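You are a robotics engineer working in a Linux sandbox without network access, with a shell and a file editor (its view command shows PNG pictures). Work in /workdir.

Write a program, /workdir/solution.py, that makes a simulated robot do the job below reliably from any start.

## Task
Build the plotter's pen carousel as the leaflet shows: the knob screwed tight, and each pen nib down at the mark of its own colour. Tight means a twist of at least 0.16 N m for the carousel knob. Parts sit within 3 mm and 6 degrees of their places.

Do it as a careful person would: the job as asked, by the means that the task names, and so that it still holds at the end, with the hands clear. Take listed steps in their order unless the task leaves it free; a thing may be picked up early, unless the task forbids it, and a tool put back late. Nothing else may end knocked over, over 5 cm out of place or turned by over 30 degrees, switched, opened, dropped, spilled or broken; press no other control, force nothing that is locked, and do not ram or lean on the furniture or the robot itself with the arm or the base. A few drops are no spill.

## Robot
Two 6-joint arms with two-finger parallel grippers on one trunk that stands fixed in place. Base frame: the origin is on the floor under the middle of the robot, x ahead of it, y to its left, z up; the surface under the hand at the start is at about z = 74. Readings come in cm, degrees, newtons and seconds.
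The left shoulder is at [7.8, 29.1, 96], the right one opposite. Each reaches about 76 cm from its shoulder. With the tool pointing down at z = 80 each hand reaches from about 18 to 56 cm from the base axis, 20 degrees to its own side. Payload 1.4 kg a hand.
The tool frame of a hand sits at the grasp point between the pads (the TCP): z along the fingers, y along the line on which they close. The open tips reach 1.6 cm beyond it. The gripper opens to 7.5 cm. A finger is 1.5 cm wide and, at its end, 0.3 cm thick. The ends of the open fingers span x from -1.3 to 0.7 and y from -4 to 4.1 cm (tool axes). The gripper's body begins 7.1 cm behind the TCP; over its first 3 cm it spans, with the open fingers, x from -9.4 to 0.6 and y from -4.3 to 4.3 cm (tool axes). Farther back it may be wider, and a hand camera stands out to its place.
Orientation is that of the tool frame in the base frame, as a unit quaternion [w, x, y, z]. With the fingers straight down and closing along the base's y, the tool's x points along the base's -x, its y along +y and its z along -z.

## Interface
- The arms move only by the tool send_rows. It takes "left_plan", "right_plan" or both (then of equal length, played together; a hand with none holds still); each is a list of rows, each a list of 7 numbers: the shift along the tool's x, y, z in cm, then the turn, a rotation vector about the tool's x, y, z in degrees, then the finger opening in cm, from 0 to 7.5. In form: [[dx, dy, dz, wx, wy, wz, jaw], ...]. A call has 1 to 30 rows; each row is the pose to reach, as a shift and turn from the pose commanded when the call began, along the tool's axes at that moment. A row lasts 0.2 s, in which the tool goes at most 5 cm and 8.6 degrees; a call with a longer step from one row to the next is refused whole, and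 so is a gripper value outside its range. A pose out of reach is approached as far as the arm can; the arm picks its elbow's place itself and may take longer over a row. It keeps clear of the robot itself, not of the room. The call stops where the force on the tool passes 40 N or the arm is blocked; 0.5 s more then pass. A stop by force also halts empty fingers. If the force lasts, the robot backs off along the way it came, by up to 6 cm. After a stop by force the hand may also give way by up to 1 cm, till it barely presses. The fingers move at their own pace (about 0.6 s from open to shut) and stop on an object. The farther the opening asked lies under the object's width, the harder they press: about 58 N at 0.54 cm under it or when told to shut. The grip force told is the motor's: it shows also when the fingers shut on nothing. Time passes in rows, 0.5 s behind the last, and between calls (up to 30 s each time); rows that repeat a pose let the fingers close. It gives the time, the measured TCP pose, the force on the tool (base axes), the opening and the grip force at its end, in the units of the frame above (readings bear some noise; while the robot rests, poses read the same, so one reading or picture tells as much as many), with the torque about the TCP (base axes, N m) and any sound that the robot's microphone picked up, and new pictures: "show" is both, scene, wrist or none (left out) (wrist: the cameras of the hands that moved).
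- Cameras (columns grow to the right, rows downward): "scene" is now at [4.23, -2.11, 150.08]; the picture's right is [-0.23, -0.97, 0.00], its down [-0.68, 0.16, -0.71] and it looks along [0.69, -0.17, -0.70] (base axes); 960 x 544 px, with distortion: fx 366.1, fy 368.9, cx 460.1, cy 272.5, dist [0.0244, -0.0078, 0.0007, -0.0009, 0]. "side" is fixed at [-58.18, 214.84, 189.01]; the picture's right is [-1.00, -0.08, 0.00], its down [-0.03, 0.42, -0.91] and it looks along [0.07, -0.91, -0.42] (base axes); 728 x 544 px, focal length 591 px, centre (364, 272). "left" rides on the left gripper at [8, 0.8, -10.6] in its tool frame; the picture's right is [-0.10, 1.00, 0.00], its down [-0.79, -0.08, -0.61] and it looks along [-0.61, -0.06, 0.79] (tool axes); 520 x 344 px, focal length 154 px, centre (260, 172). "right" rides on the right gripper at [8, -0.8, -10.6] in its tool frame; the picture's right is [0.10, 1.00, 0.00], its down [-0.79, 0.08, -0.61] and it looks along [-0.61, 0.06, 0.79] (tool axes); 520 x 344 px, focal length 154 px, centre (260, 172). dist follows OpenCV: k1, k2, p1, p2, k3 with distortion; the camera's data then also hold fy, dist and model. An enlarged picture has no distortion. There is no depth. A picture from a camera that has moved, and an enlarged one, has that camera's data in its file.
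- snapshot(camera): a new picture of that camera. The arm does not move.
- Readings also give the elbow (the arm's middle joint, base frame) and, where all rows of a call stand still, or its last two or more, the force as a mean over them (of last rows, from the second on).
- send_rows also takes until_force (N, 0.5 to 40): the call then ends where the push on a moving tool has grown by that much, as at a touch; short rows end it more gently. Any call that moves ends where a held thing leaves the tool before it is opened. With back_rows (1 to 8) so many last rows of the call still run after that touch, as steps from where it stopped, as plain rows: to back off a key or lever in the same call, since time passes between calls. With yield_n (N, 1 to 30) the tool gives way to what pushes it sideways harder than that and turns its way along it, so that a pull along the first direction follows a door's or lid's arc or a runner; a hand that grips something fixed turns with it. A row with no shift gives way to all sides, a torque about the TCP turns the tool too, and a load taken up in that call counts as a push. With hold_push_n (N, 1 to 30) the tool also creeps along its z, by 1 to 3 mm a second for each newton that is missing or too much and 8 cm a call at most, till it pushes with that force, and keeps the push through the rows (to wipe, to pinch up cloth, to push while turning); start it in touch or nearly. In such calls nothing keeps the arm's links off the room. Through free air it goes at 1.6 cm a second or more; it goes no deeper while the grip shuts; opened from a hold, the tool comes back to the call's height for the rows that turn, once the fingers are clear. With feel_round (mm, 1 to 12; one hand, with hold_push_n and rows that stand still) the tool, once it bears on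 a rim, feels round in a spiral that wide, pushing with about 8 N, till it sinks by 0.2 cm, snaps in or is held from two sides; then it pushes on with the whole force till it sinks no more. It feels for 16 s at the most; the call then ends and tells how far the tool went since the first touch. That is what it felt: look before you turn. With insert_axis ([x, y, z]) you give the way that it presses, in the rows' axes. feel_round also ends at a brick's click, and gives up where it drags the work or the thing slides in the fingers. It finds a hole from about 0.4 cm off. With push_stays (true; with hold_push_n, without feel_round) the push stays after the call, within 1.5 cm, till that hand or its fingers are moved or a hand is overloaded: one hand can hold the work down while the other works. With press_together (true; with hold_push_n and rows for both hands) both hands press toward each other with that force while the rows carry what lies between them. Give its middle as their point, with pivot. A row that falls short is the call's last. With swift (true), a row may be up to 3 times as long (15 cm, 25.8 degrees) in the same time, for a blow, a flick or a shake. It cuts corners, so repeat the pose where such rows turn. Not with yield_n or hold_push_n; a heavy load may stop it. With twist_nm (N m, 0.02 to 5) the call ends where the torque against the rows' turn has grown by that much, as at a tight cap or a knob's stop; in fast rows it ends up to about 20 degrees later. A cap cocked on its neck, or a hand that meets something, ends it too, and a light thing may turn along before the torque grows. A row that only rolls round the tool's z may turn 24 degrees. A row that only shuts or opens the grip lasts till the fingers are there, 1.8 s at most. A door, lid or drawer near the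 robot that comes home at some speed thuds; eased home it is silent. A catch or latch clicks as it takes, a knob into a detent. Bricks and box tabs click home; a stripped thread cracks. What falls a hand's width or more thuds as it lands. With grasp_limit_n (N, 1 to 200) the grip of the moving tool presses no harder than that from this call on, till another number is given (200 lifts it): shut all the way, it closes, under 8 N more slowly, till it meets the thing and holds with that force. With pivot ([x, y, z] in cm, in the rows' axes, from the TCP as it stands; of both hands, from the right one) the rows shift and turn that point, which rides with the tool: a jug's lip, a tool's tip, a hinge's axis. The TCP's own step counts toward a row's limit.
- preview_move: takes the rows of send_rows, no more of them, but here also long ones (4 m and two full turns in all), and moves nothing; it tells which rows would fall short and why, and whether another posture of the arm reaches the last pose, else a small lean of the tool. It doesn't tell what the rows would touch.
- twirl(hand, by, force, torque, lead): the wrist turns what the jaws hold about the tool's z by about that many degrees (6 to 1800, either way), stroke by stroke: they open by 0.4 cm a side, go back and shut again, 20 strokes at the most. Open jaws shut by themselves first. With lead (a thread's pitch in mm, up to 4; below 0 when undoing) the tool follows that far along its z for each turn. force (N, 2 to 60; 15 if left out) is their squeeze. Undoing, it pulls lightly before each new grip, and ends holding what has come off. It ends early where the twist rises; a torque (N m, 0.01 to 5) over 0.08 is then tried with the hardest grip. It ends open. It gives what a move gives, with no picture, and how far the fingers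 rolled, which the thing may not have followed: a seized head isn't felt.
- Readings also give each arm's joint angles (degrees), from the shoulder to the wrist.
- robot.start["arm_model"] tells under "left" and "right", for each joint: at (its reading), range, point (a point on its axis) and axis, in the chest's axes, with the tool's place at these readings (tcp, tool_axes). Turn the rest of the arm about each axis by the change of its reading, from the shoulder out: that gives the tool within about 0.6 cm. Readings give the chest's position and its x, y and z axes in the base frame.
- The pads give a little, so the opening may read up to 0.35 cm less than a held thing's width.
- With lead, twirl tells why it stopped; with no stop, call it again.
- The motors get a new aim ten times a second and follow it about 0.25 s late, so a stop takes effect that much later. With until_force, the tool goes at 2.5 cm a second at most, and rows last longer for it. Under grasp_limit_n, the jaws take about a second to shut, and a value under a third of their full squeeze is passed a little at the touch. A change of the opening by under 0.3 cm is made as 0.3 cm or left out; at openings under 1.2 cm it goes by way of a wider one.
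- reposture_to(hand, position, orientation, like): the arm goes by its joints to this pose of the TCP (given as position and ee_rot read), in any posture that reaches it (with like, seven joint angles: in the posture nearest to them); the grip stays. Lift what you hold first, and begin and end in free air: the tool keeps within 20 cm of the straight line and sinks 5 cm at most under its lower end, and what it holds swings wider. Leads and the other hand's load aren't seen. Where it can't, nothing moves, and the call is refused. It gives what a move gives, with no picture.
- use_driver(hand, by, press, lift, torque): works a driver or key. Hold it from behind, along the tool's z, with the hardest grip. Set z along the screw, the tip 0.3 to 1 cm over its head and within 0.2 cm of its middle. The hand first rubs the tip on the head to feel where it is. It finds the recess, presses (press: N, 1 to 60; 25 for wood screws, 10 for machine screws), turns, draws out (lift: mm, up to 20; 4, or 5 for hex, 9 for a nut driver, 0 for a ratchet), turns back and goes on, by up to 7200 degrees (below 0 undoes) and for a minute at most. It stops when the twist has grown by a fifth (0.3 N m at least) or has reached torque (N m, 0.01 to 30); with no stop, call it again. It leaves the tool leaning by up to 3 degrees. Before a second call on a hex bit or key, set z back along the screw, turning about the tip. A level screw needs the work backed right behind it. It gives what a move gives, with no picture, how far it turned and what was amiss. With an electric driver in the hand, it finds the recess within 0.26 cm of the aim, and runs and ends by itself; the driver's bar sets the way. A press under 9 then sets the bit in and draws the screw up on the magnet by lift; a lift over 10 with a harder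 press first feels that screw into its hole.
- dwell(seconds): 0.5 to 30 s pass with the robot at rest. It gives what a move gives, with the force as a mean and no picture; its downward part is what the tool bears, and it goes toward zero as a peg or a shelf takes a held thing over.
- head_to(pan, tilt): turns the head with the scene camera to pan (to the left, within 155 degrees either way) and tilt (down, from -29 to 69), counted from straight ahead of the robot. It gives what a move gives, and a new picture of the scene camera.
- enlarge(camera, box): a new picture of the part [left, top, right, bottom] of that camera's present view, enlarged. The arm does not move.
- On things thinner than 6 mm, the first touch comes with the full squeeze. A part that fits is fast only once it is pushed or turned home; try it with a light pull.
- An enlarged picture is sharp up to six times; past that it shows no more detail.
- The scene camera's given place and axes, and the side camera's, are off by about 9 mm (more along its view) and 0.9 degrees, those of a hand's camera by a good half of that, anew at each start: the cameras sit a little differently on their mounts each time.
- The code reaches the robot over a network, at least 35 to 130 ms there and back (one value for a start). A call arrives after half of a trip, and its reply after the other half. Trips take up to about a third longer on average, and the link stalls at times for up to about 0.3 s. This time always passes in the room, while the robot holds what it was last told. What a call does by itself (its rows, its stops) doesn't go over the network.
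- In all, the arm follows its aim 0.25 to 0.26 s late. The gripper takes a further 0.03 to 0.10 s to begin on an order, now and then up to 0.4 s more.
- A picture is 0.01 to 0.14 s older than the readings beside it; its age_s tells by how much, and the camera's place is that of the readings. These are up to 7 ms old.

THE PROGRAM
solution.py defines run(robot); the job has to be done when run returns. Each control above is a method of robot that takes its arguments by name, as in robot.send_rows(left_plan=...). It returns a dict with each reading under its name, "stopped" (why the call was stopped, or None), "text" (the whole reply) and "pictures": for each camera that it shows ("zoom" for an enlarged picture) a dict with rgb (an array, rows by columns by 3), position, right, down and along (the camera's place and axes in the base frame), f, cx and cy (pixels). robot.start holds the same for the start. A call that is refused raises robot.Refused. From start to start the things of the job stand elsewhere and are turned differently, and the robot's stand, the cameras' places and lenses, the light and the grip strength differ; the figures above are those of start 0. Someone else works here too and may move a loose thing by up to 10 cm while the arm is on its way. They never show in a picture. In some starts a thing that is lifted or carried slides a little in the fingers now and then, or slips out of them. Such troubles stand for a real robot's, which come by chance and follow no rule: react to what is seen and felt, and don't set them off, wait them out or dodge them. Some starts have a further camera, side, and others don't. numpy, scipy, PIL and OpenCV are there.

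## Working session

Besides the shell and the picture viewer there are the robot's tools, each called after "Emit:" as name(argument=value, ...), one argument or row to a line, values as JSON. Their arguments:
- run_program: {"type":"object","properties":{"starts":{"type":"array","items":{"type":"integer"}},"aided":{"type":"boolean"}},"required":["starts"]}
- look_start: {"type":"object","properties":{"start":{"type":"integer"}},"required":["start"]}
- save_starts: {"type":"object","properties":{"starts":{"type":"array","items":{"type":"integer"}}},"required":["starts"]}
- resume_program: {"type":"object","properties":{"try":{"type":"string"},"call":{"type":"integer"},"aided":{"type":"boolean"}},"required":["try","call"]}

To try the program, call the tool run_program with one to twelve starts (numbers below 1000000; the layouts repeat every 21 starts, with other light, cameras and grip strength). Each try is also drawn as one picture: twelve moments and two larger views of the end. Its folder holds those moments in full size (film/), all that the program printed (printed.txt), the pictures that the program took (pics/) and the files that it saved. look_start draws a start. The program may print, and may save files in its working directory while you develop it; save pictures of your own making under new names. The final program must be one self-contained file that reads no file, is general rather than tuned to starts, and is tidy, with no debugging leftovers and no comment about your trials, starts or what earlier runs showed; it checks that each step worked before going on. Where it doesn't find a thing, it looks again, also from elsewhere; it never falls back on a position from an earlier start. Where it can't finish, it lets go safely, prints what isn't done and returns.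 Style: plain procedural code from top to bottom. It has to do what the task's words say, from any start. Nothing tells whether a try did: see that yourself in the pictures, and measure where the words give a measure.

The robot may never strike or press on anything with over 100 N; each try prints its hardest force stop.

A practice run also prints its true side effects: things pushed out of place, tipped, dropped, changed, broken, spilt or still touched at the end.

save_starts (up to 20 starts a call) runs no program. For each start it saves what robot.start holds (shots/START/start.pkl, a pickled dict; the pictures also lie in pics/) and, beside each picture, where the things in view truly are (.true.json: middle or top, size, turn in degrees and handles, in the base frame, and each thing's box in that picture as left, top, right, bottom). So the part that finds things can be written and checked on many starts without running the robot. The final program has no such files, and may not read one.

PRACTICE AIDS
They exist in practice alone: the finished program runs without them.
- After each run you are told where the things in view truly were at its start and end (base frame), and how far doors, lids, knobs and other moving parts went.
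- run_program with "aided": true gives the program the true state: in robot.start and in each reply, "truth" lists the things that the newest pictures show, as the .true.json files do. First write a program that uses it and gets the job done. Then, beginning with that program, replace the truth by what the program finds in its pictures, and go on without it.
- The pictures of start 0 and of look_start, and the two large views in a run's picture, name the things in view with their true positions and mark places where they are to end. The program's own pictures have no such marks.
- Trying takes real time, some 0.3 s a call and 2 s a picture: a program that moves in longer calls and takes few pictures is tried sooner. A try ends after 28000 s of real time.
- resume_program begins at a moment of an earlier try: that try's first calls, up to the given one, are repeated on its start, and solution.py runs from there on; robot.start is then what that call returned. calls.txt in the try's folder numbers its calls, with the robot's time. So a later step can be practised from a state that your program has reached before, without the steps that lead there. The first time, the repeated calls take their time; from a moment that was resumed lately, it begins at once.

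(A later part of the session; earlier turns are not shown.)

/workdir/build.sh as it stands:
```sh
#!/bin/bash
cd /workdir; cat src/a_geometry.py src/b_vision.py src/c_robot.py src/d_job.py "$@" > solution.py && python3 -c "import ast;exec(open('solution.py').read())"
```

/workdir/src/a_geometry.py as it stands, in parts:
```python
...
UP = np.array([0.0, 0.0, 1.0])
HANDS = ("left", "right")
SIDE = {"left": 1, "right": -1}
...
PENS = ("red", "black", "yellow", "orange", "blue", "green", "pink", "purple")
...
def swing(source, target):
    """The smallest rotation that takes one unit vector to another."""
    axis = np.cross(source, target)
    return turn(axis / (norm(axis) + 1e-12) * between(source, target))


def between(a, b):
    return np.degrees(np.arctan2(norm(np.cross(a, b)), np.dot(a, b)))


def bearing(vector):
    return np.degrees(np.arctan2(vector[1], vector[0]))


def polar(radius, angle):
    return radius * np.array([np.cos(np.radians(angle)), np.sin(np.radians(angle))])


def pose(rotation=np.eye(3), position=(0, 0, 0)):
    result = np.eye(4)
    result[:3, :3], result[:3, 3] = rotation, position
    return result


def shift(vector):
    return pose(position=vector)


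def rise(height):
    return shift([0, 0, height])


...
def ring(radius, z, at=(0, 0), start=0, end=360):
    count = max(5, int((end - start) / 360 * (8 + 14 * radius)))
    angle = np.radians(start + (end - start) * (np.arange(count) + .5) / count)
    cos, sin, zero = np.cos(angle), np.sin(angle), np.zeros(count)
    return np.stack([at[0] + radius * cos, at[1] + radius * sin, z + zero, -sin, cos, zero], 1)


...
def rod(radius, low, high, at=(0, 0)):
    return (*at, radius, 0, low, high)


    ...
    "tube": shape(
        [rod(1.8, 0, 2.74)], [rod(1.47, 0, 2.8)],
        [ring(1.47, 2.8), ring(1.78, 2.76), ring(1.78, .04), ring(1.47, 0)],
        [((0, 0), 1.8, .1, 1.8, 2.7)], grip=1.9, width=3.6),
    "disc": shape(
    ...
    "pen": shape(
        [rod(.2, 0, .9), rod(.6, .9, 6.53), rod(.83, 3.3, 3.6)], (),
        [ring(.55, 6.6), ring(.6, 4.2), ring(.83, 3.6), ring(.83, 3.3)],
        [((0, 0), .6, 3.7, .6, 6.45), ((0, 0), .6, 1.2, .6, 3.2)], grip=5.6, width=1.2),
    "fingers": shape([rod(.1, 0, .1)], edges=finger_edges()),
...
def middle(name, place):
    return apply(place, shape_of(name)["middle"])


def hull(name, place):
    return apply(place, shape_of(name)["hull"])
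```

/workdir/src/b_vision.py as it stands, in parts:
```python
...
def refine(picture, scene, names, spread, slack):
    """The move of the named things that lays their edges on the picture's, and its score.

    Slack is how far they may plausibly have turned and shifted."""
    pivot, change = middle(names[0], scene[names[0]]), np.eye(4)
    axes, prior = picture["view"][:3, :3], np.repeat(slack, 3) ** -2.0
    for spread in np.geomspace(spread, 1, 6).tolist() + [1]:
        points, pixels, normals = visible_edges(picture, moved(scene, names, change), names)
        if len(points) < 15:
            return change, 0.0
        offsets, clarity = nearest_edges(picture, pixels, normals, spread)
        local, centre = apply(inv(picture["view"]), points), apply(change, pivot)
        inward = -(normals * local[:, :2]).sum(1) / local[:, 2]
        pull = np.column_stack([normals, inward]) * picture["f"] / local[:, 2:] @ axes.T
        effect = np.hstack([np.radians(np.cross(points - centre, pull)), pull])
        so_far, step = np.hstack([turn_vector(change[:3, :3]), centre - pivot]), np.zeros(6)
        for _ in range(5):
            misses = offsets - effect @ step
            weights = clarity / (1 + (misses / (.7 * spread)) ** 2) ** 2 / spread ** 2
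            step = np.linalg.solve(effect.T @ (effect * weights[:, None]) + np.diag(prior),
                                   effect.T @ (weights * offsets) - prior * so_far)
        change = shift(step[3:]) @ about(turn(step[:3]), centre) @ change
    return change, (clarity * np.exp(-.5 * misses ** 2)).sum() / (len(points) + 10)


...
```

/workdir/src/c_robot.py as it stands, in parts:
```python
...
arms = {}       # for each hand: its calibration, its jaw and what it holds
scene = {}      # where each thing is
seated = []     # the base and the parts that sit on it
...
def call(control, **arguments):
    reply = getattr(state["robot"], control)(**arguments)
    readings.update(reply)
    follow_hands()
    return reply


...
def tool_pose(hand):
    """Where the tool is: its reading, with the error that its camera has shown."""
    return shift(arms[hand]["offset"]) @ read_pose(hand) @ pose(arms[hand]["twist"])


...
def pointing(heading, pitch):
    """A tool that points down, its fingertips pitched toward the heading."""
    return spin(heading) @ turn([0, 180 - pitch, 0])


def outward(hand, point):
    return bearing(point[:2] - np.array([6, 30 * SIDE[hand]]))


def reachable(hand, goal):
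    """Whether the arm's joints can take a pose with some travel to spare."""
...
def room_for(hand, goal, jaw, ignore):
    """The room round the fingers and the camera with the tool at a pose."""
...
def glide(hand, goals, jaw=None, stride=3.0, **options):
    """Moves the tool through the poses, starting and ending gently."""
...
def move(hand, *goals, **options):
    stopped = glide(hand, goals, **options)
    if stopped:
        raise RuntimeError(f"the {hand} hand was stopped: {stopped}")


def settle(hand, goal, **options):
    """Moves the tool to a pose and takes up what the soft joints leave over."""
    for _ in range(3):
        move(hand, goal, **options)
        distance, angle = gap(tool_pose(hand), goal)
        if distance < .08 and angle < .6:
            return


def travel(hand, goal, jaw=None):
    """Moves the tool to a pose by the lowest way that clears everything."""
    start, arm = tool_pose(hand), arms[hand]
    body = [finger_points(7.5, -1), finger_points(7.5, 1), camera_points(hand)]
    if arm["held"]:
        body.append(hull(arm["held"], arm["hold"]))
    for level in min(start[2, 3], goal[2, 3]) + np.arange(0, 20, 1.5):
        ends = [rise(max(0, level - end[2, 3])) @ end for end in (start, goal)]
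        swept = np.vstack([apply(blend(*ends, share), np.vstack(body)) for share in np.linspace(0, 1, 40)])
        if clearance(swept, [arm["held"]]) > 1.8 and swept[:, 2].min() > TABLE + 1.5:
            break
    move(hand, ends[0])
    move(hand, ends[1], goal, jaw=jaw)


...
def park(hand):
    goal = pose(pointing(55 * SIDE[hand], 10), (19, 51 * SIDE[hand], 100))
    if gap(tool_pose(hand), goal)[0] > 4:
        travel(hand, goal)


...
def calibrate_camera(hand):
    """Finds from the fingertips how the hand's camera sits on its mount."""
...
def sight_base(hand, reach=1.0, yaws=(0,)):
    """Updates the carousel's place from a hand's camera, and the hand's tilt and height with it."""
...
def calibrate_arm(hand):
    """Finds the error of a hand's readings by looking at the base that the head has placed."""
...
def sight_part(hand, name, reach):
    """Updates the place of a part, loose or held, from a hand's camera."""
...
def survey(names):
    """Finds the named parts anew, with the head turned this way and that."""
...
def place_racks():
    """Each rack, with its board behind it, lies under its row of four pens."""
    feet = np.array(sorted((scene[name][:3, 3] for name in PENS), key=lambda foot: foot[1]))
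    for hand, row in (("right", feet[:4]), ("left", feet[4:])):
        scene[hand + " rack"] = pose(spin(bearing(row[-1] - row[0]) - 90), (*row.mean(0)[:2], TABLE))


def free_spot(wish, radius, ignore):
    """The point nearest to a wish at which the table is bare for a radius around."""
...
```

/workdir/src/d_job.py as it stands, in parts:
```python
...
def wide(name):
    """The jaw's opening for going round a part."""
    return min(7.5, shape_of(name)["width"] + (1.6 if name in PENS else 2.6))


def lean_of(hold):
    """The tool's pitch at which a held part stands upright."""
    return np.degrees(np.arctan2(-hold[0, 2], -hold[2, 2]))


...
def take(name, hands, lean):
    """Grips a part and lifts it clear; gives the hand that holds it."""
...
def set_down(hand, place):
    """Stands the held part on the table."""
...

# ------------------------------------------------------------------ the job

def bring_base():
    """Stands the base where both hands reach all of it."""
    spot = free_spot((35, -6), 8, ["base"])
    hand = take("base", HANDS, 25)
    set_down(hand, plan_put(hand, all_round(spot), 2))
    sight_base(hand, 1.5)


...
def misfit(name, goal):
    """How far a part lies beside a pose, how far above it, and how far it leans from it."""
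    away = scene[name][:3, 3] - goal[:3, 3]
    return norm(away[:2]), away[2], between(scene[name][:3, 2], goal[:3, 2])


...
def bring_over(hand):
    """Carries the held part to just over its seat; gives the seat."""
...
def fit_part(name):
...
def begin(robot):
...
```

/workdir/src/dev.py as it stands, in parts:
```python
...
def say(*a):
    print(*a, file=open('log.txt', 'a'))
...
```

View /workdir/pics/a.png

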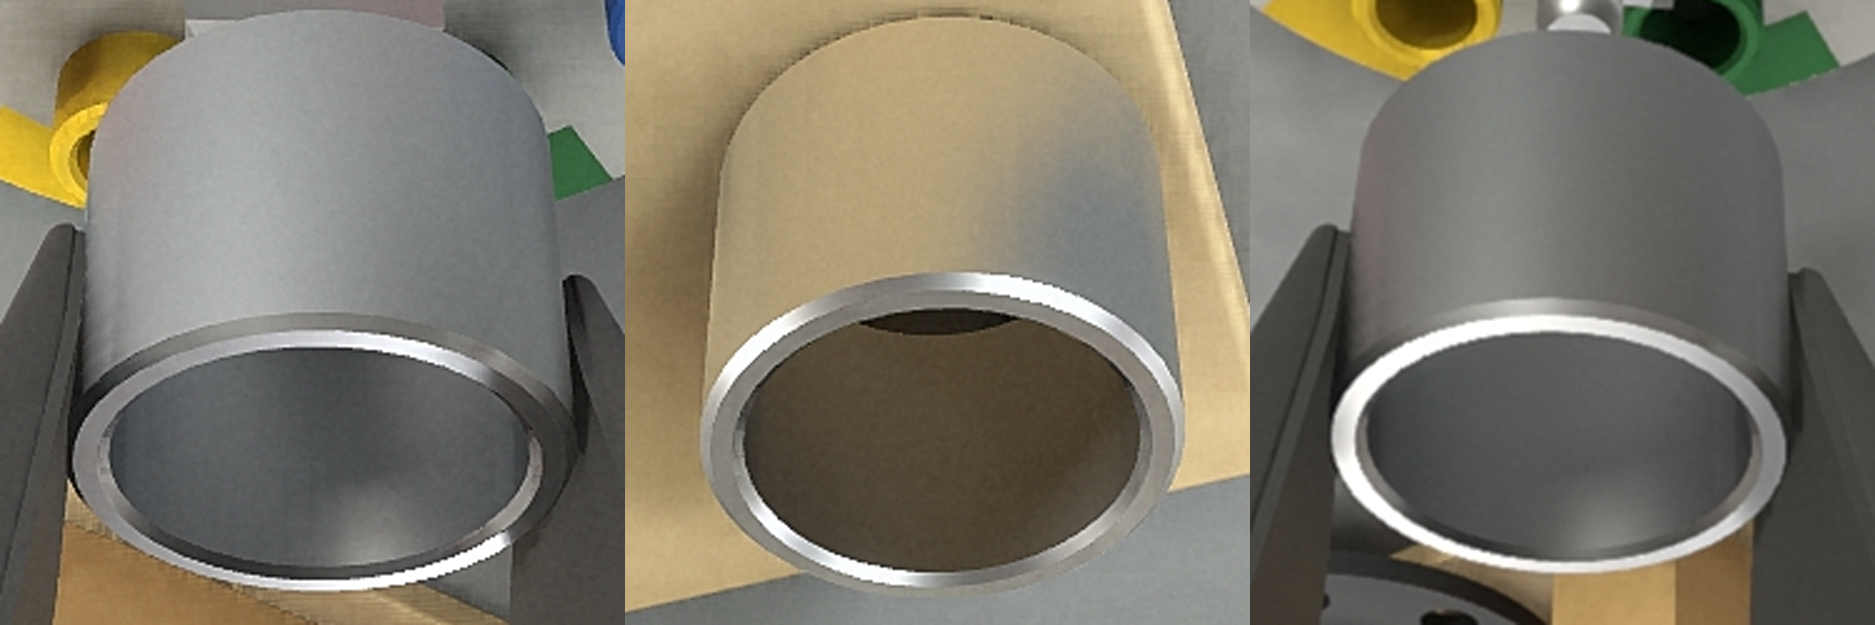

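```bash
cd /workdir && python3 - <<'E'
s=open('src/b_vision.py').read()
s=s.replace('''    return change, (clarity * np.exp(-.5 * misses ** 2)).sum() / (len(points) + 10)
''','''    matched = normals.T @ (normals * (clarity * np.exp(-.5 * misses ** 2))[:, None])
    return change, np.sqrt(abs(np.linalg.det(matched)) / np.linalg.det(normals.T @ normals + 5 * np.eye(2)))
''')
open('src/b_vision.py','w').write(s)
s=open('src/a_geometry.py').read()
s=s.replace('''        [rod(1.8, 0, 2.74)], [rod(1.47, 0, 2.8)],
        [ring(1.47, 2.8), ring(1.78, 2.76), ring(1.78, .04), ring(1.47, 0)],
''','''        [rod(1.8, .08, 2.72), rod(1.7, 0, 2.8)], [rod(1.5, 0, 2.8)],
        [ring(radius, z) for radius, depth in ((1.8, .08), (1.72, 0), (1.55, 0), (1.48, .07))
         for z in (depth, 2.8 - depth)],
''')
s=s.replace('''[rod(.2, 0, .9), rod(.6, .9, 6.53), rod(.83, 3.3, 3.6)], (),
        [ring(.55, 6.6), ring(.6, 4.2), ring(.83, 3.6), ring(.83, 3.3)],
        [((0, 0), .6, 3.7, .6, 6.45), ((0, 0), .6, 1.2, .6, 3.2)]''','''[rod(.2, 0, .5), rod(.6, .5, 6.53), rod(.83, 3.3, 3.6)], (),
        [ring(.55, 6.6), ring(.6, 4.2), ring(.83, 3.6), ring(.83, 3.3)],
        [((0, 0), .6, 3.7, .6, 6.45), ((0, 0), .6, .7, .6, 3.2)]''')
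open('src/a_geometry.py','w').write(s)
s=open('src/c_robot.py').read()
s=s.replace('''        if distance < .08 and angle < .6:''','''        if distance < .15 and angle < .7:''')
s=s.replace('''    move(hand, ends[0])
    move(hand, ends[1], goal, jaw=jaw)''','''    if level > start[2, 3]:
        move(hand, ends[0])
    move(hand, ends[1], goal, jaw=jaw)''')
open('src/c_robot.py','w').write(s)
s=open('src/d_job.py').read()
s=s.replace('''# ------------------------------------------------------------------ the job
''','''def stage(hand):
    """Sets the held part down near the arm, so that it can be taken better: upright, or top outward."""
    arm, options = arms[hand], []
    name, hold = arm["held"], arm["hold"]
    spot = free_spot((33, 30 * SIDE[hand]), 6, [name])
    away = np.array([*polar(1, outward(hand, spot)), 0])
    for heading in outward(hand, spot) + np.arange(-110, 111, 10):
        for pitch in [np.clip(lean_of(hold), -30, 47), *range(-30, 48, 7)]:
            place = pose(pointing(heading, pitch)) @ hold
            if place[2, 2] > .99:
                place = pose(swing(place[:3, 2], UP)) @ place
            place = shift(spot - (*middle(name, place)[:2], hull(name, place)[:, 2].min())) @ place
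            goal, tilt = place @ inv(hold), between(place[:3, 2], UP)
            if reachable(hand, goal) and reachable(hand, rise(4) @ goal):
                stands = tilt < 30 and name not in PENS
                merit = 200 - tilt if stands else -abs(tilt - 90) - .3 * between(place[:3, 2], away)
                room = room_for(hand, goal, wide(name), [name])
                options.append((merit + 20 * min(room, 1.5) - .02 * abs(heading - outward(hand, spot)), place))
    place = max(options, key=lambda option: option[0])[1]
    set_down(hand, place)
    scene[name] = place
    if place[2, 2] < .999:
        survey([name])


# ------------------------------------------------------------------ the job
''')
open('src/d_job.py','w').write(s)
E
cat > src/x2.py <<'E'
TRACE='survey calibrate_camera calibrate_arm plan_grasp take set_down bring_over line_up lower let_go stage'.split()
def run(robot):
    begin(robot)
    survey(("base", "disc") + PENS + ("knob", "tube"))
    place_racks()
    seated.append("base")
    for hand in HANDS:
        calibrate_camera(hand)
        calibrate_arm(hand)
        park(hand)
    bring_base()
    for name in ("tube", "disc"):
        fit_part(name)
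    for _ in range(4):
        hand = take("knob", HANDS, 0)
        if abs(lean_of(arms[hand]["hold"])) < 3: break
        stage(hand)
    arm = arms[hand]
    seat = bring_over(hand)
    def see():
        sight_base(hand, .6); sight_part(hand, "knob", .6); misfit("knob", scene["base"] @ seat); say('base yaw', bearing(scene['base'][:3,0]))
    glide(hand, [rise(-.3) @ scene["base"] @ seat @ inv(arm["hold"])], stride=.2, until_force=5)
    see()
    for i in range(6):
        r = call("twirl", hand=hand, by=[360,720][i>0], lead=1.25, force=15, torque=.22); arm['jaw']=r[hand+'_opening']
        say({k:v for k,v in r.items() if not k.startswith(('left','right','chest','pic','truth','text','head'))})
        see()
    arm['held']=None; move(hand, rise(3)@tool_pose(hand), jaw=5)
    for hand in HANDS: park(hand)
E
./build.sh src/x2.py src/dev.py
```

```text
(no output)
```

Emit:
run_program(
  starts=[4,3],
  aided=true,
)

```text
start 4: the program ran to its end; ended at 243 s after 180 calls; force stops 0; side effects: none; picture: runs/009_start4/film.png
truly, at the start (base frame, cm): carousel base middle [51.8, -14.7, 77.6], turned -87.0 degrees; spacer tube middle [56.1, -35.4, 76.2], turned -35.0 degrees; guide disc middle [56.6, 6.9, 75.7], turned -104.0 degrees; black carousel pen middle [47.5, 12.9, 79.2], turned -92.0 degrees; red carousel pen middle [46.9, -40.3, 79.2], turned -89.0 degrees; orange carousel pen middle [47.1, -49.1, 79.2], turned -89.0 degrees; yellow carousel pen middle [47.8, 21.7, 79.2], turned -92.0 degrees; green carousel pen middle [47.3, 8.5, 79.2], turned -92.0 degrees; blue carousel pen middle [46.9, -35.9, 79.2], turned -89.0 degrees; purple carousel pen middle [47.6, 17.3, 79.2], turned -92.0 degrees; pink carousel pen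 middle [47.0, -44.7, 79.2], turned -89.0 degrees; carousel knob middle [56.7, -48.7, 76.0], turned 115.0 degrees; carousel disc board middle [53.9, 14.9, 76.6], turned -92.0 degrees; carousel knob board middle [53.4, -42.4, 76.6], turned -89.0 degrees; small yellow t-shirt middle [34.7, 45.8, 77.5], its own corners (two of the hem, then the upper outer ends) [[26.9, 45.1, 74.5], [34.1, 46.1, 74.5], [39.7, 35.7, 74.5], [29.3, 53.3, 74.5]], the middle of its top edge [43.2, 43.4, 74.9], 21% lying open; shirt tote middle [45.2, 44.5, 77.0], turned -90.0 degrees
truly, at the end (base frame, cm): 
EXC RuntimeError('the knob is not where it was')

start 3: the program ran to its end; ended at 491 s after 246 calls; force stops 0; side effects: none; picture: runs/009_start3/film.png
truly, at the start (base frame, cm): carousel base middle [52.8, -20.5, 77.6], turned -79.0 degrees; spacer tube middle [55.7, -38.9, 76.2], turned -16.0 degrees; guide disc middle [59.5, 4.0, 75.7], turned -56.0 degrees; black carousel pen middle [46.7, 5.7, 79.2], turned -82.0 degrees; red carousel pen middle [46.3, -44.9, 79.2], turned -91.0 degrees; orange carousel pen middle [46.1, -53.7, 79.2], turned -91.0 degrees; yellow carousel pen middle [45.5, 14.4, 79.2], turned -82.0 degrees; green carousel pen middle [47.3, 1.3, 79.2], turned -82.0 degrees; blue carousel pen middle [46.3, -40.5, 79.2], turned -91.0 degrees; purple carousel pen middle [46.1, 10.0, 79.2], turned -82.0 degrees; pink carousel pen middle [46.2, -49.3, 79.2], turned -91.0 degrees; carousel knob middle [63.3, -58.3, 75.4], turned 84.0 degrees; carousel disc board middle [52.7, 8.7, 76.6], turned -82.0 degrees; carousel knob board middle [52.6, -47.2, 76.6], turned -91.0 degrees; small yellow t-shirt middle [34.7, 40.8,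 77.5], its own corners (two of the hem, then the upper outer ends) [[26.9, 40.1, 74.5], [34.1, 41.1, 74.5], [39.7, 30.7, 74.5], [29.3, 48.3, 74.5]], the middle of its top edge [43.2, 38.4, 74.9], 21% lying open; shirt tote middle [45.2, 39.5, 77.0], turned -90.0 degrees
truly, at the end (base frame, cm): carousel base middle [35.0, -6.4, 77.6], turned -48.0 degrees; spacer tube middle [35.1, -6.3, 76.8], turned 33.0 degrees; guide disc middle [35.0, -6.3, 79.1], turned -48.0 degrees; black carousel pen middle [46.7, 5.7, 79.2], turned -82.0 degrees; red carousel pen middle [44.8, -44.0, 79.2], turned -70.0 degrees; orange carousel pen middle [45.3, -52.8, 79.2], turned -86.0 degrees; yellow carousel pen middle [45.5, 14.4, 79.2], turned -82.0 degrees; green carousel pen middle [47.3, 1.3, 79.2], turned -82.0 degrees; blue carousel pen middle [44.6, -39.6, 79.2], turned -87.0 degrees; purple carousel pen middle [46.1, 10.0, 79.2], turned -82.0 degrees; pink carousel pen middle [45.0, -48.4, 79.2], turned -87.0 degrees; carousel knob middle [35.0, -6.4, 81.2], turned 166.0 degrees; small yellow t-shirt middle [34.7, 40.8, 77.5], its own corners (two of the hem, then the upper outer ends) [[26.9, 40.1, 74.5], [34.1, 41.1, 74.5], [39.7, 30.7, 74.5], [29.3, 48.3, 74.5]], the middle of its top edge [43.2, 38.4, 74.9], 21% lying open; shirt tote middle [45.2, 39.5, 77.0], turned -90.0 degrees; carousel knob board middle [51.3, -45.9, 76.6], turned -87.0 degrees; small green t-shirt middle [55.6, 40.2, 77.6], its own corners (two of the hem, then the upper outer ends) [[53.8, 39.4, 76.5], [55.9, 38.8, 74.5], [57.5, 46.3, 74.5], [58.0, 29.8, 75.2]], the middle of its top edge [61.8, 39.9, 74.5], 20% lying open
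```

```bash
cd /workdir && cat > lg <<'E'
#!/bin/bash
# lg run-glob start-pattern nlines [grep-filter]
f=$(ls -d /workdir/runs/$1*| head -1)/log.txt
sed -n "/$2/,\$p" $f | grep -E "${4:-.}" | head -${3:-60} | sed -E 's/ true \[[^]]*\]//; s/  */ /g; s/\[ /[/g; s/ \]/]/g; s/right joints allow[^|]*\| //; s/left joints allow[^|]*\| //' | cut -c1-${W:-190}
E
chmod +x lg; W=420 ./lg 009_start3 "^take knob" 170 '^[a-z{]|  L|->|misfit|TEXT|twirl|lead|until|F \[[^]]*[1-9][0-9]'; echo; ./lg 009_start4 "^take knob" 60 '^[a-z{]|  L|->|misfit|TEXT'
```

```text
take knob 0
plan_grasp knob 0
 -> right heading -62 outward -27 lean 100 room 3.7
 L55 knob 0.35 g5 at [63.13 -58.61 76.03] moved [0.12 -0.14 0.22] [-2. 0.3 2.1] tilt 61.9 y84.0 t64
 L56 knob 0.34 g65 at [63.15 -58.62 76.02] moved [0.13 -0.15 0.21] [-4.6 6.3 -0.8] tilt 61.9 y84.0 t64
 L57 knob 0.31 g1 at [63.12 -58.6 75.87] moved [-0.01 0. -0.16] [-0.7 -0.3 0.] tilt 61.2 y84.0 t64
 L58 knob 0.41 g65 at [63.17 -58.67 75.85] moved [0.03 -0.06 -0.18] [0. 7.5 -2.4] tilt 65.1 y84.0 t64
 L59 knob 0.55 g3 at [63.02 -59.03 77.71] moved [0.1 -0.23 0.07] [-0.9 -0.9 -0.9] tilt 63.6 y104.0 t64
 -> grip point [-0.72 -0.02 0.85] lean 98.9 side -1.1
stage right
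set_down right
 L60 knob 0.58 g3 at [32.92 -29.84 77.78] moved [0.01 -0. -0.02] [-0. -1.4 0.4] tilt 85.1 y120.0 t84
 #130 171s r [32.9 -29.9 76.2] n7 d[0. 0.15 -1.5] err[0.02 0.12 0.43] 0.3 F [1. -1. 2.] Tz -0.01 jaw 3.0 31 {'until_force': 8} stopped in row 7 (right hand): the force on the tool changed by as much as was asked; the commanded pose now lies on the row's line, as far along as the tool got
 TEXT stopped in row 7 (right hand): the force on the tool changed by as much as was asked; the commanded pose now lies on the row's line, as far along as the tool got
let_go right
survey
 L61 knob 0.42 g40 at [33.24 -29.45 76.2] moved [-0.6 0.38 0.2] [1. 85.5 -1.] tilt 85.5 y89.0 t90
 L62 knob 0.17 g40 at [29.97 37.19 74.36] moved [-1.94 0.68 -1.64] [-55. 21.2 0.9] tilt 58.9 y89.0 t90
 L63 knob 0.17 g40 at [50.12 41.3 74.29] moved [-1.76 3.33 -1.71] [-64.9 -64.3 -0.5] tilt 91.4 y89.0 t90
 L64 knob 0.13 g40 at [57.19 33.74 76.08] moved [0.24 -0.49 0.08] [8.8 -19.3 -0.3] tilt 21.2 y89.0 t90
 L65 knob 0.18 g40 at [69.92 -29.62 75.8] moved [-0.61 0.15 -0.2] [-8.7 -16.9 0.2] tilt 19.0 y89.0 t90
 L66 knob 0.20 g40 at [33.89 -1.33 75.39] moved [-1.35 -1.57 -0.61] [78.5 30.3 -2.] tilt 84.1 y89.0 t90
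take knob 0
plan_grasp knob 0
 -> right heading -2 outward 1 lean 54 room 3.0
 L67 knob 0.45 g5 at [33. -29.85 75.64] moved [-0.38 -0.26 -0.26] [-0. 1.2 0.9] tilt 85.7 y89.0 t90
 L68 knob 0.43 g1 at [33.07 -29.94 75.62] moved [0.07 -0.09 -0.02] [-0. -1.2 0.2] tilt 84.5 y89.0 t90
 L69 knob 0.42 g3 at [32.96 -30.02 77.26] moved [0. -0.02 -0.11] [0. -2.2 -0.8] tilt 82.2 y89.0 t90
 -> grip point [0.08 -0.03 0.9] lean 52.5 side -0.7
stage right
set_down right
 L70 knob 0.45 g3 at [32.83 -30.05 77.44] moved [-0. 0.01 0.07] [-0.9 0.1 0.] tilt 1.3 y126.0 t8
 #158 204s r [32.6 -29.6 76.7] n7 d[-0.06 -0.06 -1.51] err[0.05 -0.04 0.78] 0.4 F [-1. 0. 0.] Tz 0.0 jaw 2.95 31 {'until_force': 8} stopped in row 5 (right hand): the force on the tool changed by as much as was asked; the commanded pose now lies on the row's line, as far along as the tool got
 TEXT stopped in row 5 (right hand): the force on the tool changed by as much as was asked; the commanded pose now lies on the row's line, as far along as the tool got
let_go right
take knob 0
plan_grasp knob 0
 -> right heading 0 outward 0 lean 0 room 6.6
 L71 knob 0.48 g5 at [32.85 -30.5 75.64] moved [-0.15 -0.5 0.46] [-1.7 -0.4 0.] tilt 1.7 y125.0 t0
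 L72 knob 0.44 g1 at [32.95 -30.47 75.33] moved [0.1 0.03 -0.31] [1.5 -0.6 0.] tilt 1.0 y125.0 t0
 L73 knob 0.39 g3 at [32.87 -30.42 77.03] moved [-0.04 -0.04 -0.06] [-0.4 0.2 -0.] tilt 1.0 y125.0 t0
 L74 knob 0.39 g65 at [32.95 -30.41 77.03] moved [0.04 -0.03 -0.07] [-0.6 -5. 0.2] tilt 6.0 y125.0 t0
 -> grip point [0.04 -0.02 0.94] lean -5.0 side 1.1
stage right
set_down right
 L75 knob 0.34 g3 at [33.26 -30.04 77.16] moved [0.17 0.01 -0.3] [0.4 2.7 -0.] tilt 2.4 y125.0 t6
 L76 knob 0.39 g65 at [33.03 -30.05 77.44] moved [-0.06 0. -0.02] [0.7 5.4 0.1] tilt 5.2 y125.0 t6
 #176 225s r [32.9 -29.9 76.9] n6 d[-0.02 -0.05 -1.48] err[-0.14 0.06 0.58] 0.3 F [-1. 0. -0.] Tz -0.01 jaw 3.02 26 {'until_force': 8} stopped in row 5 (right hand): the force on the tool changed by as much as was asked; the commanded pose now lies on the row's line, as far along as the tool got
 TEXT stopped in row 5 (right hand): the force on the tool changed by as much as was asked; the commanded pose now lies on the row's line, as far along as the tool got
let_go right
take knob 0
plan_grasp knob 0
 -> right heading 0 outward 0 lean 0 room 6.6
 L77 knob 0.51 g5 at [32.84 -30.11 75.58] moved [-0.16 -0.11 0.4] [0.1 -0.9 -0.] tilt 1.0 y125.0 t0
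 L78 knob 0.45 g1 at [32.91 -30.06 75.36] moved [0.07 0.05 -0.22] [-0.1 -1.4 -0.] tilt 2.4 y125.0 t0
 L79 knob 0.32 g3 at [32.97 -30.15 77.01] moved [0.11 -0.03 -0.19] [-0.5 -2. -0.] tilt 4.4 y125.0 t0
 L80 knob 0.37 g65 at [32.7 -30.23 77.26] moved [-0.16 -0.11 0.06] [-5.1 -0.3 0.1] tilt 5.7 y125.0 t0
 -> grip point [0.16 -0.05 0.83] lean -0.2 side 4.9
bring_over right
 L81 base 0.69 g5 at [34.81 -6.12 77.43] moved [-0.36 0.56 -0.19] [-0.5 0.1 0.] tilt 0.5 y-48.0 t0
 L82 knob 0.36 g3 at [35.56 -6.37 85.26] moved [0.25 0.39 -0.52] [1.9 4.1 0.] tilt 4.6 y165.0 t5
 L83 knob 0.40 g65 at [35.23 -6.68 85.76] moved [-0.08 0.08 -0.02] [3.8 6. -0.] tilt 7.2 y165.0 t5
line_up right 1.7000000000000002
 #198 248s r [34.9 -6.1 84.6] n2 d[0.05 0.04 -0.18] err[0. -0.07 0.15] 0.2 F [1. 1. 12.] Tz 0.03 jaw 3.02 32 
 L84 base 0.67 g1 at [34.9 -6.17 77.55] moved [0.1 -0.01 -0.08] [0.1 -0.1 -0.2] tilt 0.2 y-48.0 t0
 L85 knob 0.34 g1 at [34.83 -6.21 83.1] moved [0.01 0.01 -0.01] [-0.9 -0.1 0.] tilt 1.2 y166.0 t3
 L86 knob 0.40 g65 at [35.2 -5.93 82.63] moved [0.38 0.28 -0.48] [-1.8 -1.8 0.] tilt 2.7 y166.0 t3
 misfit knob [0.36 -0.25 2.65] turn 2.7
 L87 base 0.66 g1 at [34.89 -6.21 77.71] moved [-0.02 -0.06 0.09] [0. 0. -0.] tilt 0.1 y-48.0 t0
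 L88 knob 0.34 g1 at [34.61 -6.25 82.64] moved [0. 0.01 -0.02] [0.2 0.1 -0.] tilt 1.1 y165.0 t2
 L89 knob 0.43 g65 at [34.59 -6.28 82.69] moved [-0.01 -0.02 0.03] [-0.1 -0.1 0.] tilt 0.8 y165.0 t2
 misfit knob [0.32 -0.19 0.85] turn 0.9
 L90 base 0.67 g1 at [34.92 -6.15 77.65] moved [0.04 0.06 0.02] [-0. -0.2 0.] tilt 0.2 y-48.0 t0
 L91 knob 0.32 g1 at [34.8 -6.18 82.73] moved [0.02 0.03 -0.05] [0.4 0.2 -0.] tilt 0.7 y165.0 t2
 L92 knob 0.41 g65 at [34.79 -6.21 82.78] moved [0. 0. -0.] [0.1 0. -0.] tilt 0.5 y165.0 t2
 misfit knob [0.17 -0.1 0.54] turn 0.5
 L93 base 0.67 g1 at [34.97 -6.17 77.66] moved [0.04 -0.01 0.04] [-0. -0.1 0.] tilt 0.1 y-48.0 t0
 L94 knob 0.32 g1 at [34.88 -6.16 82.79] moved [0.01 0.03 -0.04] [0.3 0.2 0.] tilt 0.6 y165.0 t1
 L95 knob 0.42 g65 at [34.87 -6.19 82.84] moved [-0. -0. 0.] [-0. -0. -0.] tilt 0.2 y165.0 t1
 misfit knob [0.11 -0.04 0.18] turn 0.2
 L96 base 0.66 g1 at [34.98 -6.19 77.61] moved [0. -0.03 -0.02] [-0. -0. -0.] tilt 0.0 y-48.0 t0
 L97 knob 0.33 g1 at [34.99 -6.2 82.74] moved [0.02 0.03 -0.05] [0.3 0.2 -0.] tilt 0.3 y166.0 t1
 L98 knob 0.42 g65 at [34.97 -6.23 82.8] moved [0. 0. 0.] [-0. -0. 0.] tilt 0.1 y166.0 t1
 misfit knob [0.04 -0.08 0.11] turn 0.2
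 -> offset [-0.04 -0.4 -0.2] twist [0.5 1.64 0.95]
 #221 262s r [34.7 -6.5 84.1] n11 d[0. 0.04 -1.92] err[-0.01 -0.14 1.22] 0.2 F [0. 1. 2.] Tz -0.03 jaw 3.02 31 {'until_force': 5} stopped in row 6 (right hand): the force on the tool changed by as much as was asked; the commanded pose now lies on the row's line, as far along as the tool got
 TEXT stopped in row 6 (right hand): the force on the tool changed by as much as was asked; the commanded pose now lies on the row's line, as far along as the tool got
 L99 base 0.66 g1 at [35.02 -6.21 77.58] moved [0.05 -0.01 -0.05] [-0. 0. 0.] tilt 0.0 y-48.0 t0
 L100 knob 0.37 g1 at [34.96 -6.31 82.11] moved [0.01 0.02 -0.03] [1.4 -0.7 0.] tilt 1.5 y166.0 t0
 L101 knob 0.45 g65 at [34.88 -6.33 82.2] moved [-0.08 -0. 0.05] [4.3 -1.1 -0.1] tilt 4.4 y166.0 t0
 misfit knob [0.13 1.02 4.36] turn 4.4
base yaw -47.744189790066685
 #225 300s r [34.9 -6. 84.1] F [0. -0. 0.] Tz 0.02 jaw 6.99 0 {'hand': 'right', 'by': 360, 'lead': 1.25, 'force': 15, 'torque': 0.22} 
 TEXT fingers rolled: 360.0 | strokes: 4
{'stopped': None, 'clock': 299.5, 'fingers rolled': 360.0, 'strokes': 4}
 L102 base 0.66 g1 at [34.96 -6.17 77.66] moved [-0.06 0.04 0.03] [0. 0. -0.1] tilt 0.0 y-48.0 t0
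 L103 knob 0.38 g1 at [34.73 -6.42 82.27] moved [-0.38 -0.6 0.18] [-1.6 0.1 -0.] tilt 2.5 y176.0 t0
 L104 knob 0.46 g65 at [34.63 -6.59 82.45] moved [-0.48 -0.76 0.36] [-5. -0.1 0.1] tilt 2.1 y176.0 t0
 misfit knob [0.54 1.27 2.11] turn 2.7
base yaw -47.84915993996946
 #229 359s r [34.9 -6.1 83.8] F [-0. -0. 0.] Tz 0.03 jaw 4.69 0 {'hand': 'right', 'by': 720, 'lead': 1.25, 'force': 15, 'torque': 0.22} 
 TEXT fingers rolled: 720.0 | strokes: 6
{'stopped': None, 'clock': 358.6, 'fingers rolled': 720.0, 'strokes': 6}
 L105 base 0.66 g1 at [34.96 -6.15 77.63] moved [0. 0.01 0.] [0. -0.1 -0.] tilt 0.1 y-48.0 t0
 L106 knob 0.43 g1 at [34.68 -6.55 82.16] moved [0.06 0.14 0.02] [0.8 0. 0.] tilt 1.9 y180.0 t0
 misfit knob [0.49 0.98 1.89] turn 4.2
base yaw -47.88072628394598
 #232 415s r [35. -6. 83.5] F [-0. -0. 1.] Tz 0.01 jaw 4.61 0 {'hand': 'right', 'by': 720, 'lead': 1.25, 'force': 15, 'torque': 0.22} 
 TEXT fingers rolled: 720.0 | strokes: 6
{'stopped': None, 'clock': 414.6, 'fingers rolled': 720.0, 'strokes': 6}
 L107 base 0.65 g1 at [34.95 -6.11 77.62] moved [-0.02 0.03 -0.01] [-0.1 0. 0.] tilt 0.1 y-48.0 t0
 L108 knob 0.43 g1 at [34.67 -6.54 81.93] moved [-0.1 -0.07 -0.] [-0. 0.1 -0.] tilt 1.8 y-179.0 t0
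 misfit knob [0.5 0.75 1.78] turn 6.0
base yaw -47.87702937199818
 #235 456s r [34.9 -6. 83.3] F [1. 1. -0.] Tz -0.06 jaw 4.58 0 {'hand': 'right', 'by': 720, 'lead': 1.25, 'force': 15, 'torque': 0.22} the twist at the wrist rose to the torque asked for
 TEXT fingers rolled: 384.0 | strokes: 5 | stopped: the twist at the wrist rose to the torque asked for
{'stopped': 'the twist at the wrist rose to the torque asked for', 'clock': 456.0, 'fingers rolled': 384.0, 'strokes': 5}
 L109 base 0.68 g1 at [35. -6.06 77.66] moved [0.05 0.06 0.04] [-0.3 -0.7 0.1] tilt 0.7 y-48.0 t0
 L110 knob 0.43 g1 at [34.95 -6.55 81.73] moved [-0.05 0.05 0.12] [-0.2 0.9 0.] tilt 2.2 y174.0 t0
 misfit knob [0.46 0.55 2.15] turn 29.3
base yaw -47.76545066317624
 #238 470s r [35.1 -6. 83.2] F [-2. -2. 1.] Tz -0.04 jaw 4.59 0 {'hand': 'right', 'by': 720, 'lead': 1.25, 'force': 15, 'torque': 0.22} the twist at the wrist rose to the torque asked for
 TEXT fingers rolled: 0.0 | strokes: 2 | stopped: the twist at the wrist rose to the torque asked for
{'stopped': 'the twist at the wrist rose to the torque asked for', 'clock': 470.1, 'fingers rolled': 0.0, 'strokes': 2}
 L111 base 0.68 g1 at [34.97 -6.04 77.59] moved [-0.07 0.04 -0.03] [0. 0.2 0.2] tilt 0.2 y-48.0 t0
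 L112 knob 0.43 g1 at [34.73 -6.64 81.91] moved [-0.17 -0.08 0.18] [-0.4 1.1 0.] tilt 0.5 y168.0 t0
 misfit knob [0.63 0.73 0.54] turn 23.9
base yaw -47.553916401681555
 #241 484s r [35. -6.2 83.2] F [0. -0. 0.] Tz 0.0 jaw 4.59 0 {'hand': 'right', 'by': 720, 'lead': 1.25, 'force': 15, 'torque': 0.22} the twist at the wrist rose to the torque asked for
 TEXT fingers rolled: 0.0 | strokes: 2 | stopped: the twist at the wrist rose to the torque asked for
{'stopped': 'the twist at the wrist rose to the torque asked for', 'clock': 483.7, 'fingers rolled': 0.0, 'strokes': 2}
 L113 base 0.68 g1 at [35.02 -6.11 77.67] moved [0.06 -0.07 0.04] [0.2 0. -0.2] tilt 0.2 y-48.0 t0
 L114 knob 0.39 g1 at [34.8 -6.59 81.8] moved [0.18 0.15 -0.04] [-0.7 1.9 0.] tilt 2.0 y166.0 t0
 L115 knob 0.41 g65 at [34.78 -6.72 81.93] moved [0.16 0.02 0.09] [-2.8 -5.5 0.] tilt 5.8 y166.0 t0
 misfit knob [0.68 0.75 5.78] turn 20.6
base yaw -47.7872981537648
real 531 cpu 43

take knob 0
plan_grasp knob 0
 -> right heading -56 outward -20 lean 20 room 2.3
 L55 knob 0.48 g5 at [56.6 -47.83 76.78] moved [-1.32 0.77 1.12] [0.5 -0. 0.] tilt 0.5 y115.0 t0
 L56 knob 0.42 g1 at [56.53 -47.76 76.67] moved [-0.07 0.06 -0.11] [-0.1 -0.4 -0.] tilt 0.6 y115.0 t0
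 L57 knob 0.34 g3 at [56.77 -48.1 78.08] moved [0.27 -0.41 -0.38] [0.6 -0.2 0.] tilt 1.0 y109.0 t1
 L58 knob 0.34 g65 at [57.08 -48.51 77.75] moved [0.58 -0.82 -0.71] [0.5 -0. 0.] tilt 0.9 y109.0 t1
 -> grip point [-0.61 0.01 1.94] lean 20.5 side -0.1
stage right
set_down right
 L59 knob 0.33 g3 at [32.92 -30.05 77.39] moved [0.01 0.02 -0.] [1.4 0.1 -0.] tilt 1.4 y164.0 t1
 L60 knob 0.38 g65 at [32.93 -30.04 77.38] moved [0.02 0.03 -0.02] [0.6 0.1 -0.] tilt 0.6 y164.0 t1
 TEXT stopped in row 6 (right hand): the force on the tool changed by as much as was asked; the commanded pose now lies on the row's line, as far along as the tool got
let_go right
take knob 0
plan_grasp knob 0
 -> right heading 0 outward 0 lean 0 room 5.1
 L61 knob 0.46 g5 at [32.58 -30.05 75.26] moved [-0.42 -0.05 0.08] [-1.2 2.4 -0.] tilt 2.7 y164.0 t0
 L62 knob 0.38 g1 at [32.34 -30.02 75.5] moved [-0.24 0.04 0.24] [-0.9 1.8 0.] tilt 4.7 y164.0 t0
 L63 knob 0.44 g65 at [32.37 -29.98 75.53] moved [-0.21 0.08 0.27] [3.2 -3.8 0.] tilt 2.4 y164.0 t0
 L64 knob 0.34 g3 at [32.5 -29.99 77.08] moved [0.24 -0.04 -0.36] [-1.3 -1.2 -0.1] tilt 2.7 y164.0 t0
 L65 knob 0.37 g65 at [32.58 -29.99 76.94] moved [0.32 -0.04 -0.5] [-1.8 -0.5 -0.1] tilt 1.9 y164.0 t0
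 -> grip point [-0.26 -0.04 1.39] lean -0.8 side 1.9
bring_over right
 L66 base 0.69 g5 at [34.81 -6.27 77.23] moved [-0.34 0.81 -0.4] [0.4 0.6 0.3] tilt 0.7 y-49.0 t0
 L67 knob 0.44 g3 at [35.13 -6.93 85.97] moved [-0.08 -0.06 0.1] [-0.7 1.8 -0.] tilt 1.1 y-156.0 t2
line_up right 1.7000000000000002
 L68 base 0.67 g1 at [34.77 -6.11 77.61] moved [-0.01 0.13 -0.02] [0.3 -0. -0.1] tilt 0.3 y-49.0 t0
 L69 knob 0.43 g1 at [34.82 -6.22 83.07] moved [-0.03 -0.02 0.04] [-0.2 0.3 -0.] tilt 0.6 y-155.0 t1
 misfit knob [0.15 0.19 0.64] turn 0.6
 L70 base 0.66 g1 at [34.69 -5.99 77.56] moved [-0.08 0.1 -0.07] [-0.1 0.2 0.1] tilt 0.2 y-49.0 t0
 L71 knob 0.43 g1 at [34.71 -6.16 83.05] moved [0. 0.02 0.01] [0.5 0.2 0.] tilt 0.6 y-156.0 t1
 misfit knob [0.15 0.17 0.64] turn 0.6
 L72 base 0.68 g1 at [34.61 -5.94 77.57] moved [-0.07 0.06 -0.06] [0.2 0.1 -0.1] tilt 0.2 y-49.0 t0
 L73 knob 0.43 g1 at [34.71 -6.03 82.97] moved [0.02 0.04 0.01] [0.4 1.2 -0.] tilt 0.9 y-156.0 t2
 misfit knob [0.13 0.09 0.91] turn 0.9
 L74 base 0.67 g1 at [34.58 -5.92 77.63] moved [-0.02 0.01 0.] [-0.1 0. -0.1] tilt 0.1 y-49.0 t0
 L75 knob 0.40 g1 at [34.69 -5.98 82.92] moved [0.02 0.02 -0.03] [-0.2 0.3 -0.] tilt 0.1 y-156.0 t2
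 misfit knob [0.13 0.04 0.14] turn 0.1
 L76 base 0.67 g1 at [34.57 -5.92 77.63] moved [-0. 0. 0.] [0.1 0. 0.1] tilt 0.1 y-49.0 t0
 L77 knob 0.41 g1 at [34.67 -5.92 82.9] moved [0. -0. -0.01] [-0.4 0.2 -0.] tilt 0.6 y-156.0 t2
 misfit knob [0.1 0.02 0.63] turn 0.6
 L78 base 0.65 g1 at [34.44 -6.04 77.79] moved [-0.13 -0.12 0.16] [-0.2 0.2 -0.] tilt 0.3 y-49.0 t0
 L79 knob 0.19 g1 at [34.65 -5.51 82.27] moved [-0.39 0.01 -0.24] [1.8 0.1 0.] tilt 3.2 y-157.0 t23
 L80 knob 0.35 g65 at [35.07 -5.41 82.05] moved [0.03 0.11 -0.45] [-12.4 16.8 0.3] tilt 19.2 y-157.0 t23
 misfit knob [0.52 -0.76 19.23] turn 19.2
 -> offset [-0.02 1.04 -0.11] twist [1.84 2.27 -0.27]
 TEXT stopped in row 4 (right hand): the force on the tool changed by as much as was asked; the commanded pose now lies on the row's line, as far along as the tool got
 L81 base 0.64 g1 at [34.69 -6. 77.69] moved [0.25 0.05 0.06] [0. -0.5 -0.1] tilt 0.5 y-49.0 t0
 L82 knob 0.31 g1 at [35.26 -5.43 82.04] moved [-0.01 -0.01 0.01] [-2.1 1.8 0.2] tilt 21.1 y-157.0 t24
 L83 knob 0.36 g65 at [35.27 -5.41 82.01] moved [-0.01 -0. -0.01] [-1.3 1.6 0.1] tilt 20.4 y-157.0 t24
 misfit knob [0.41 0.91 20.41] turn 20.4
base yaw -48.000911560128216
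 TEXT fingers rolled: 100.0 | strokes: 2 | stopped: the grip shut on nothing
{'stopped': 'the grip shut on nothing', 'clock': 242.7, 'fingers rolled': 100.0, 'strokes': 2}
 L84 base 0.71 g1 at [35. -5.57 77.75] moved [0.29 0.43 0.13] [1.8 -4. -0.2] tilt 4.4 y-49.0 t0
 L85 knob 0.09 g1 at [35.38 -5.61 81.59] moved [0.19 -0.15 -0.28] [-0. -0.5 0.2] tilt 25.4 y-157.0 t24
 L86 knob 0.17 g65 at [34.6 -4.78 80.68] moved [-0.58 0.67 -1.19] [-10.5 -15.8 -0.5] tilt 43.3 y-157.0 t24
 sight_base(hand, .6); sight_part(hand, "knob", .6); misfit("knob", scene["base"] @ seat); say('base yaw', bearing(scene['base'][:3,0]))
real 272 cpu 30
```

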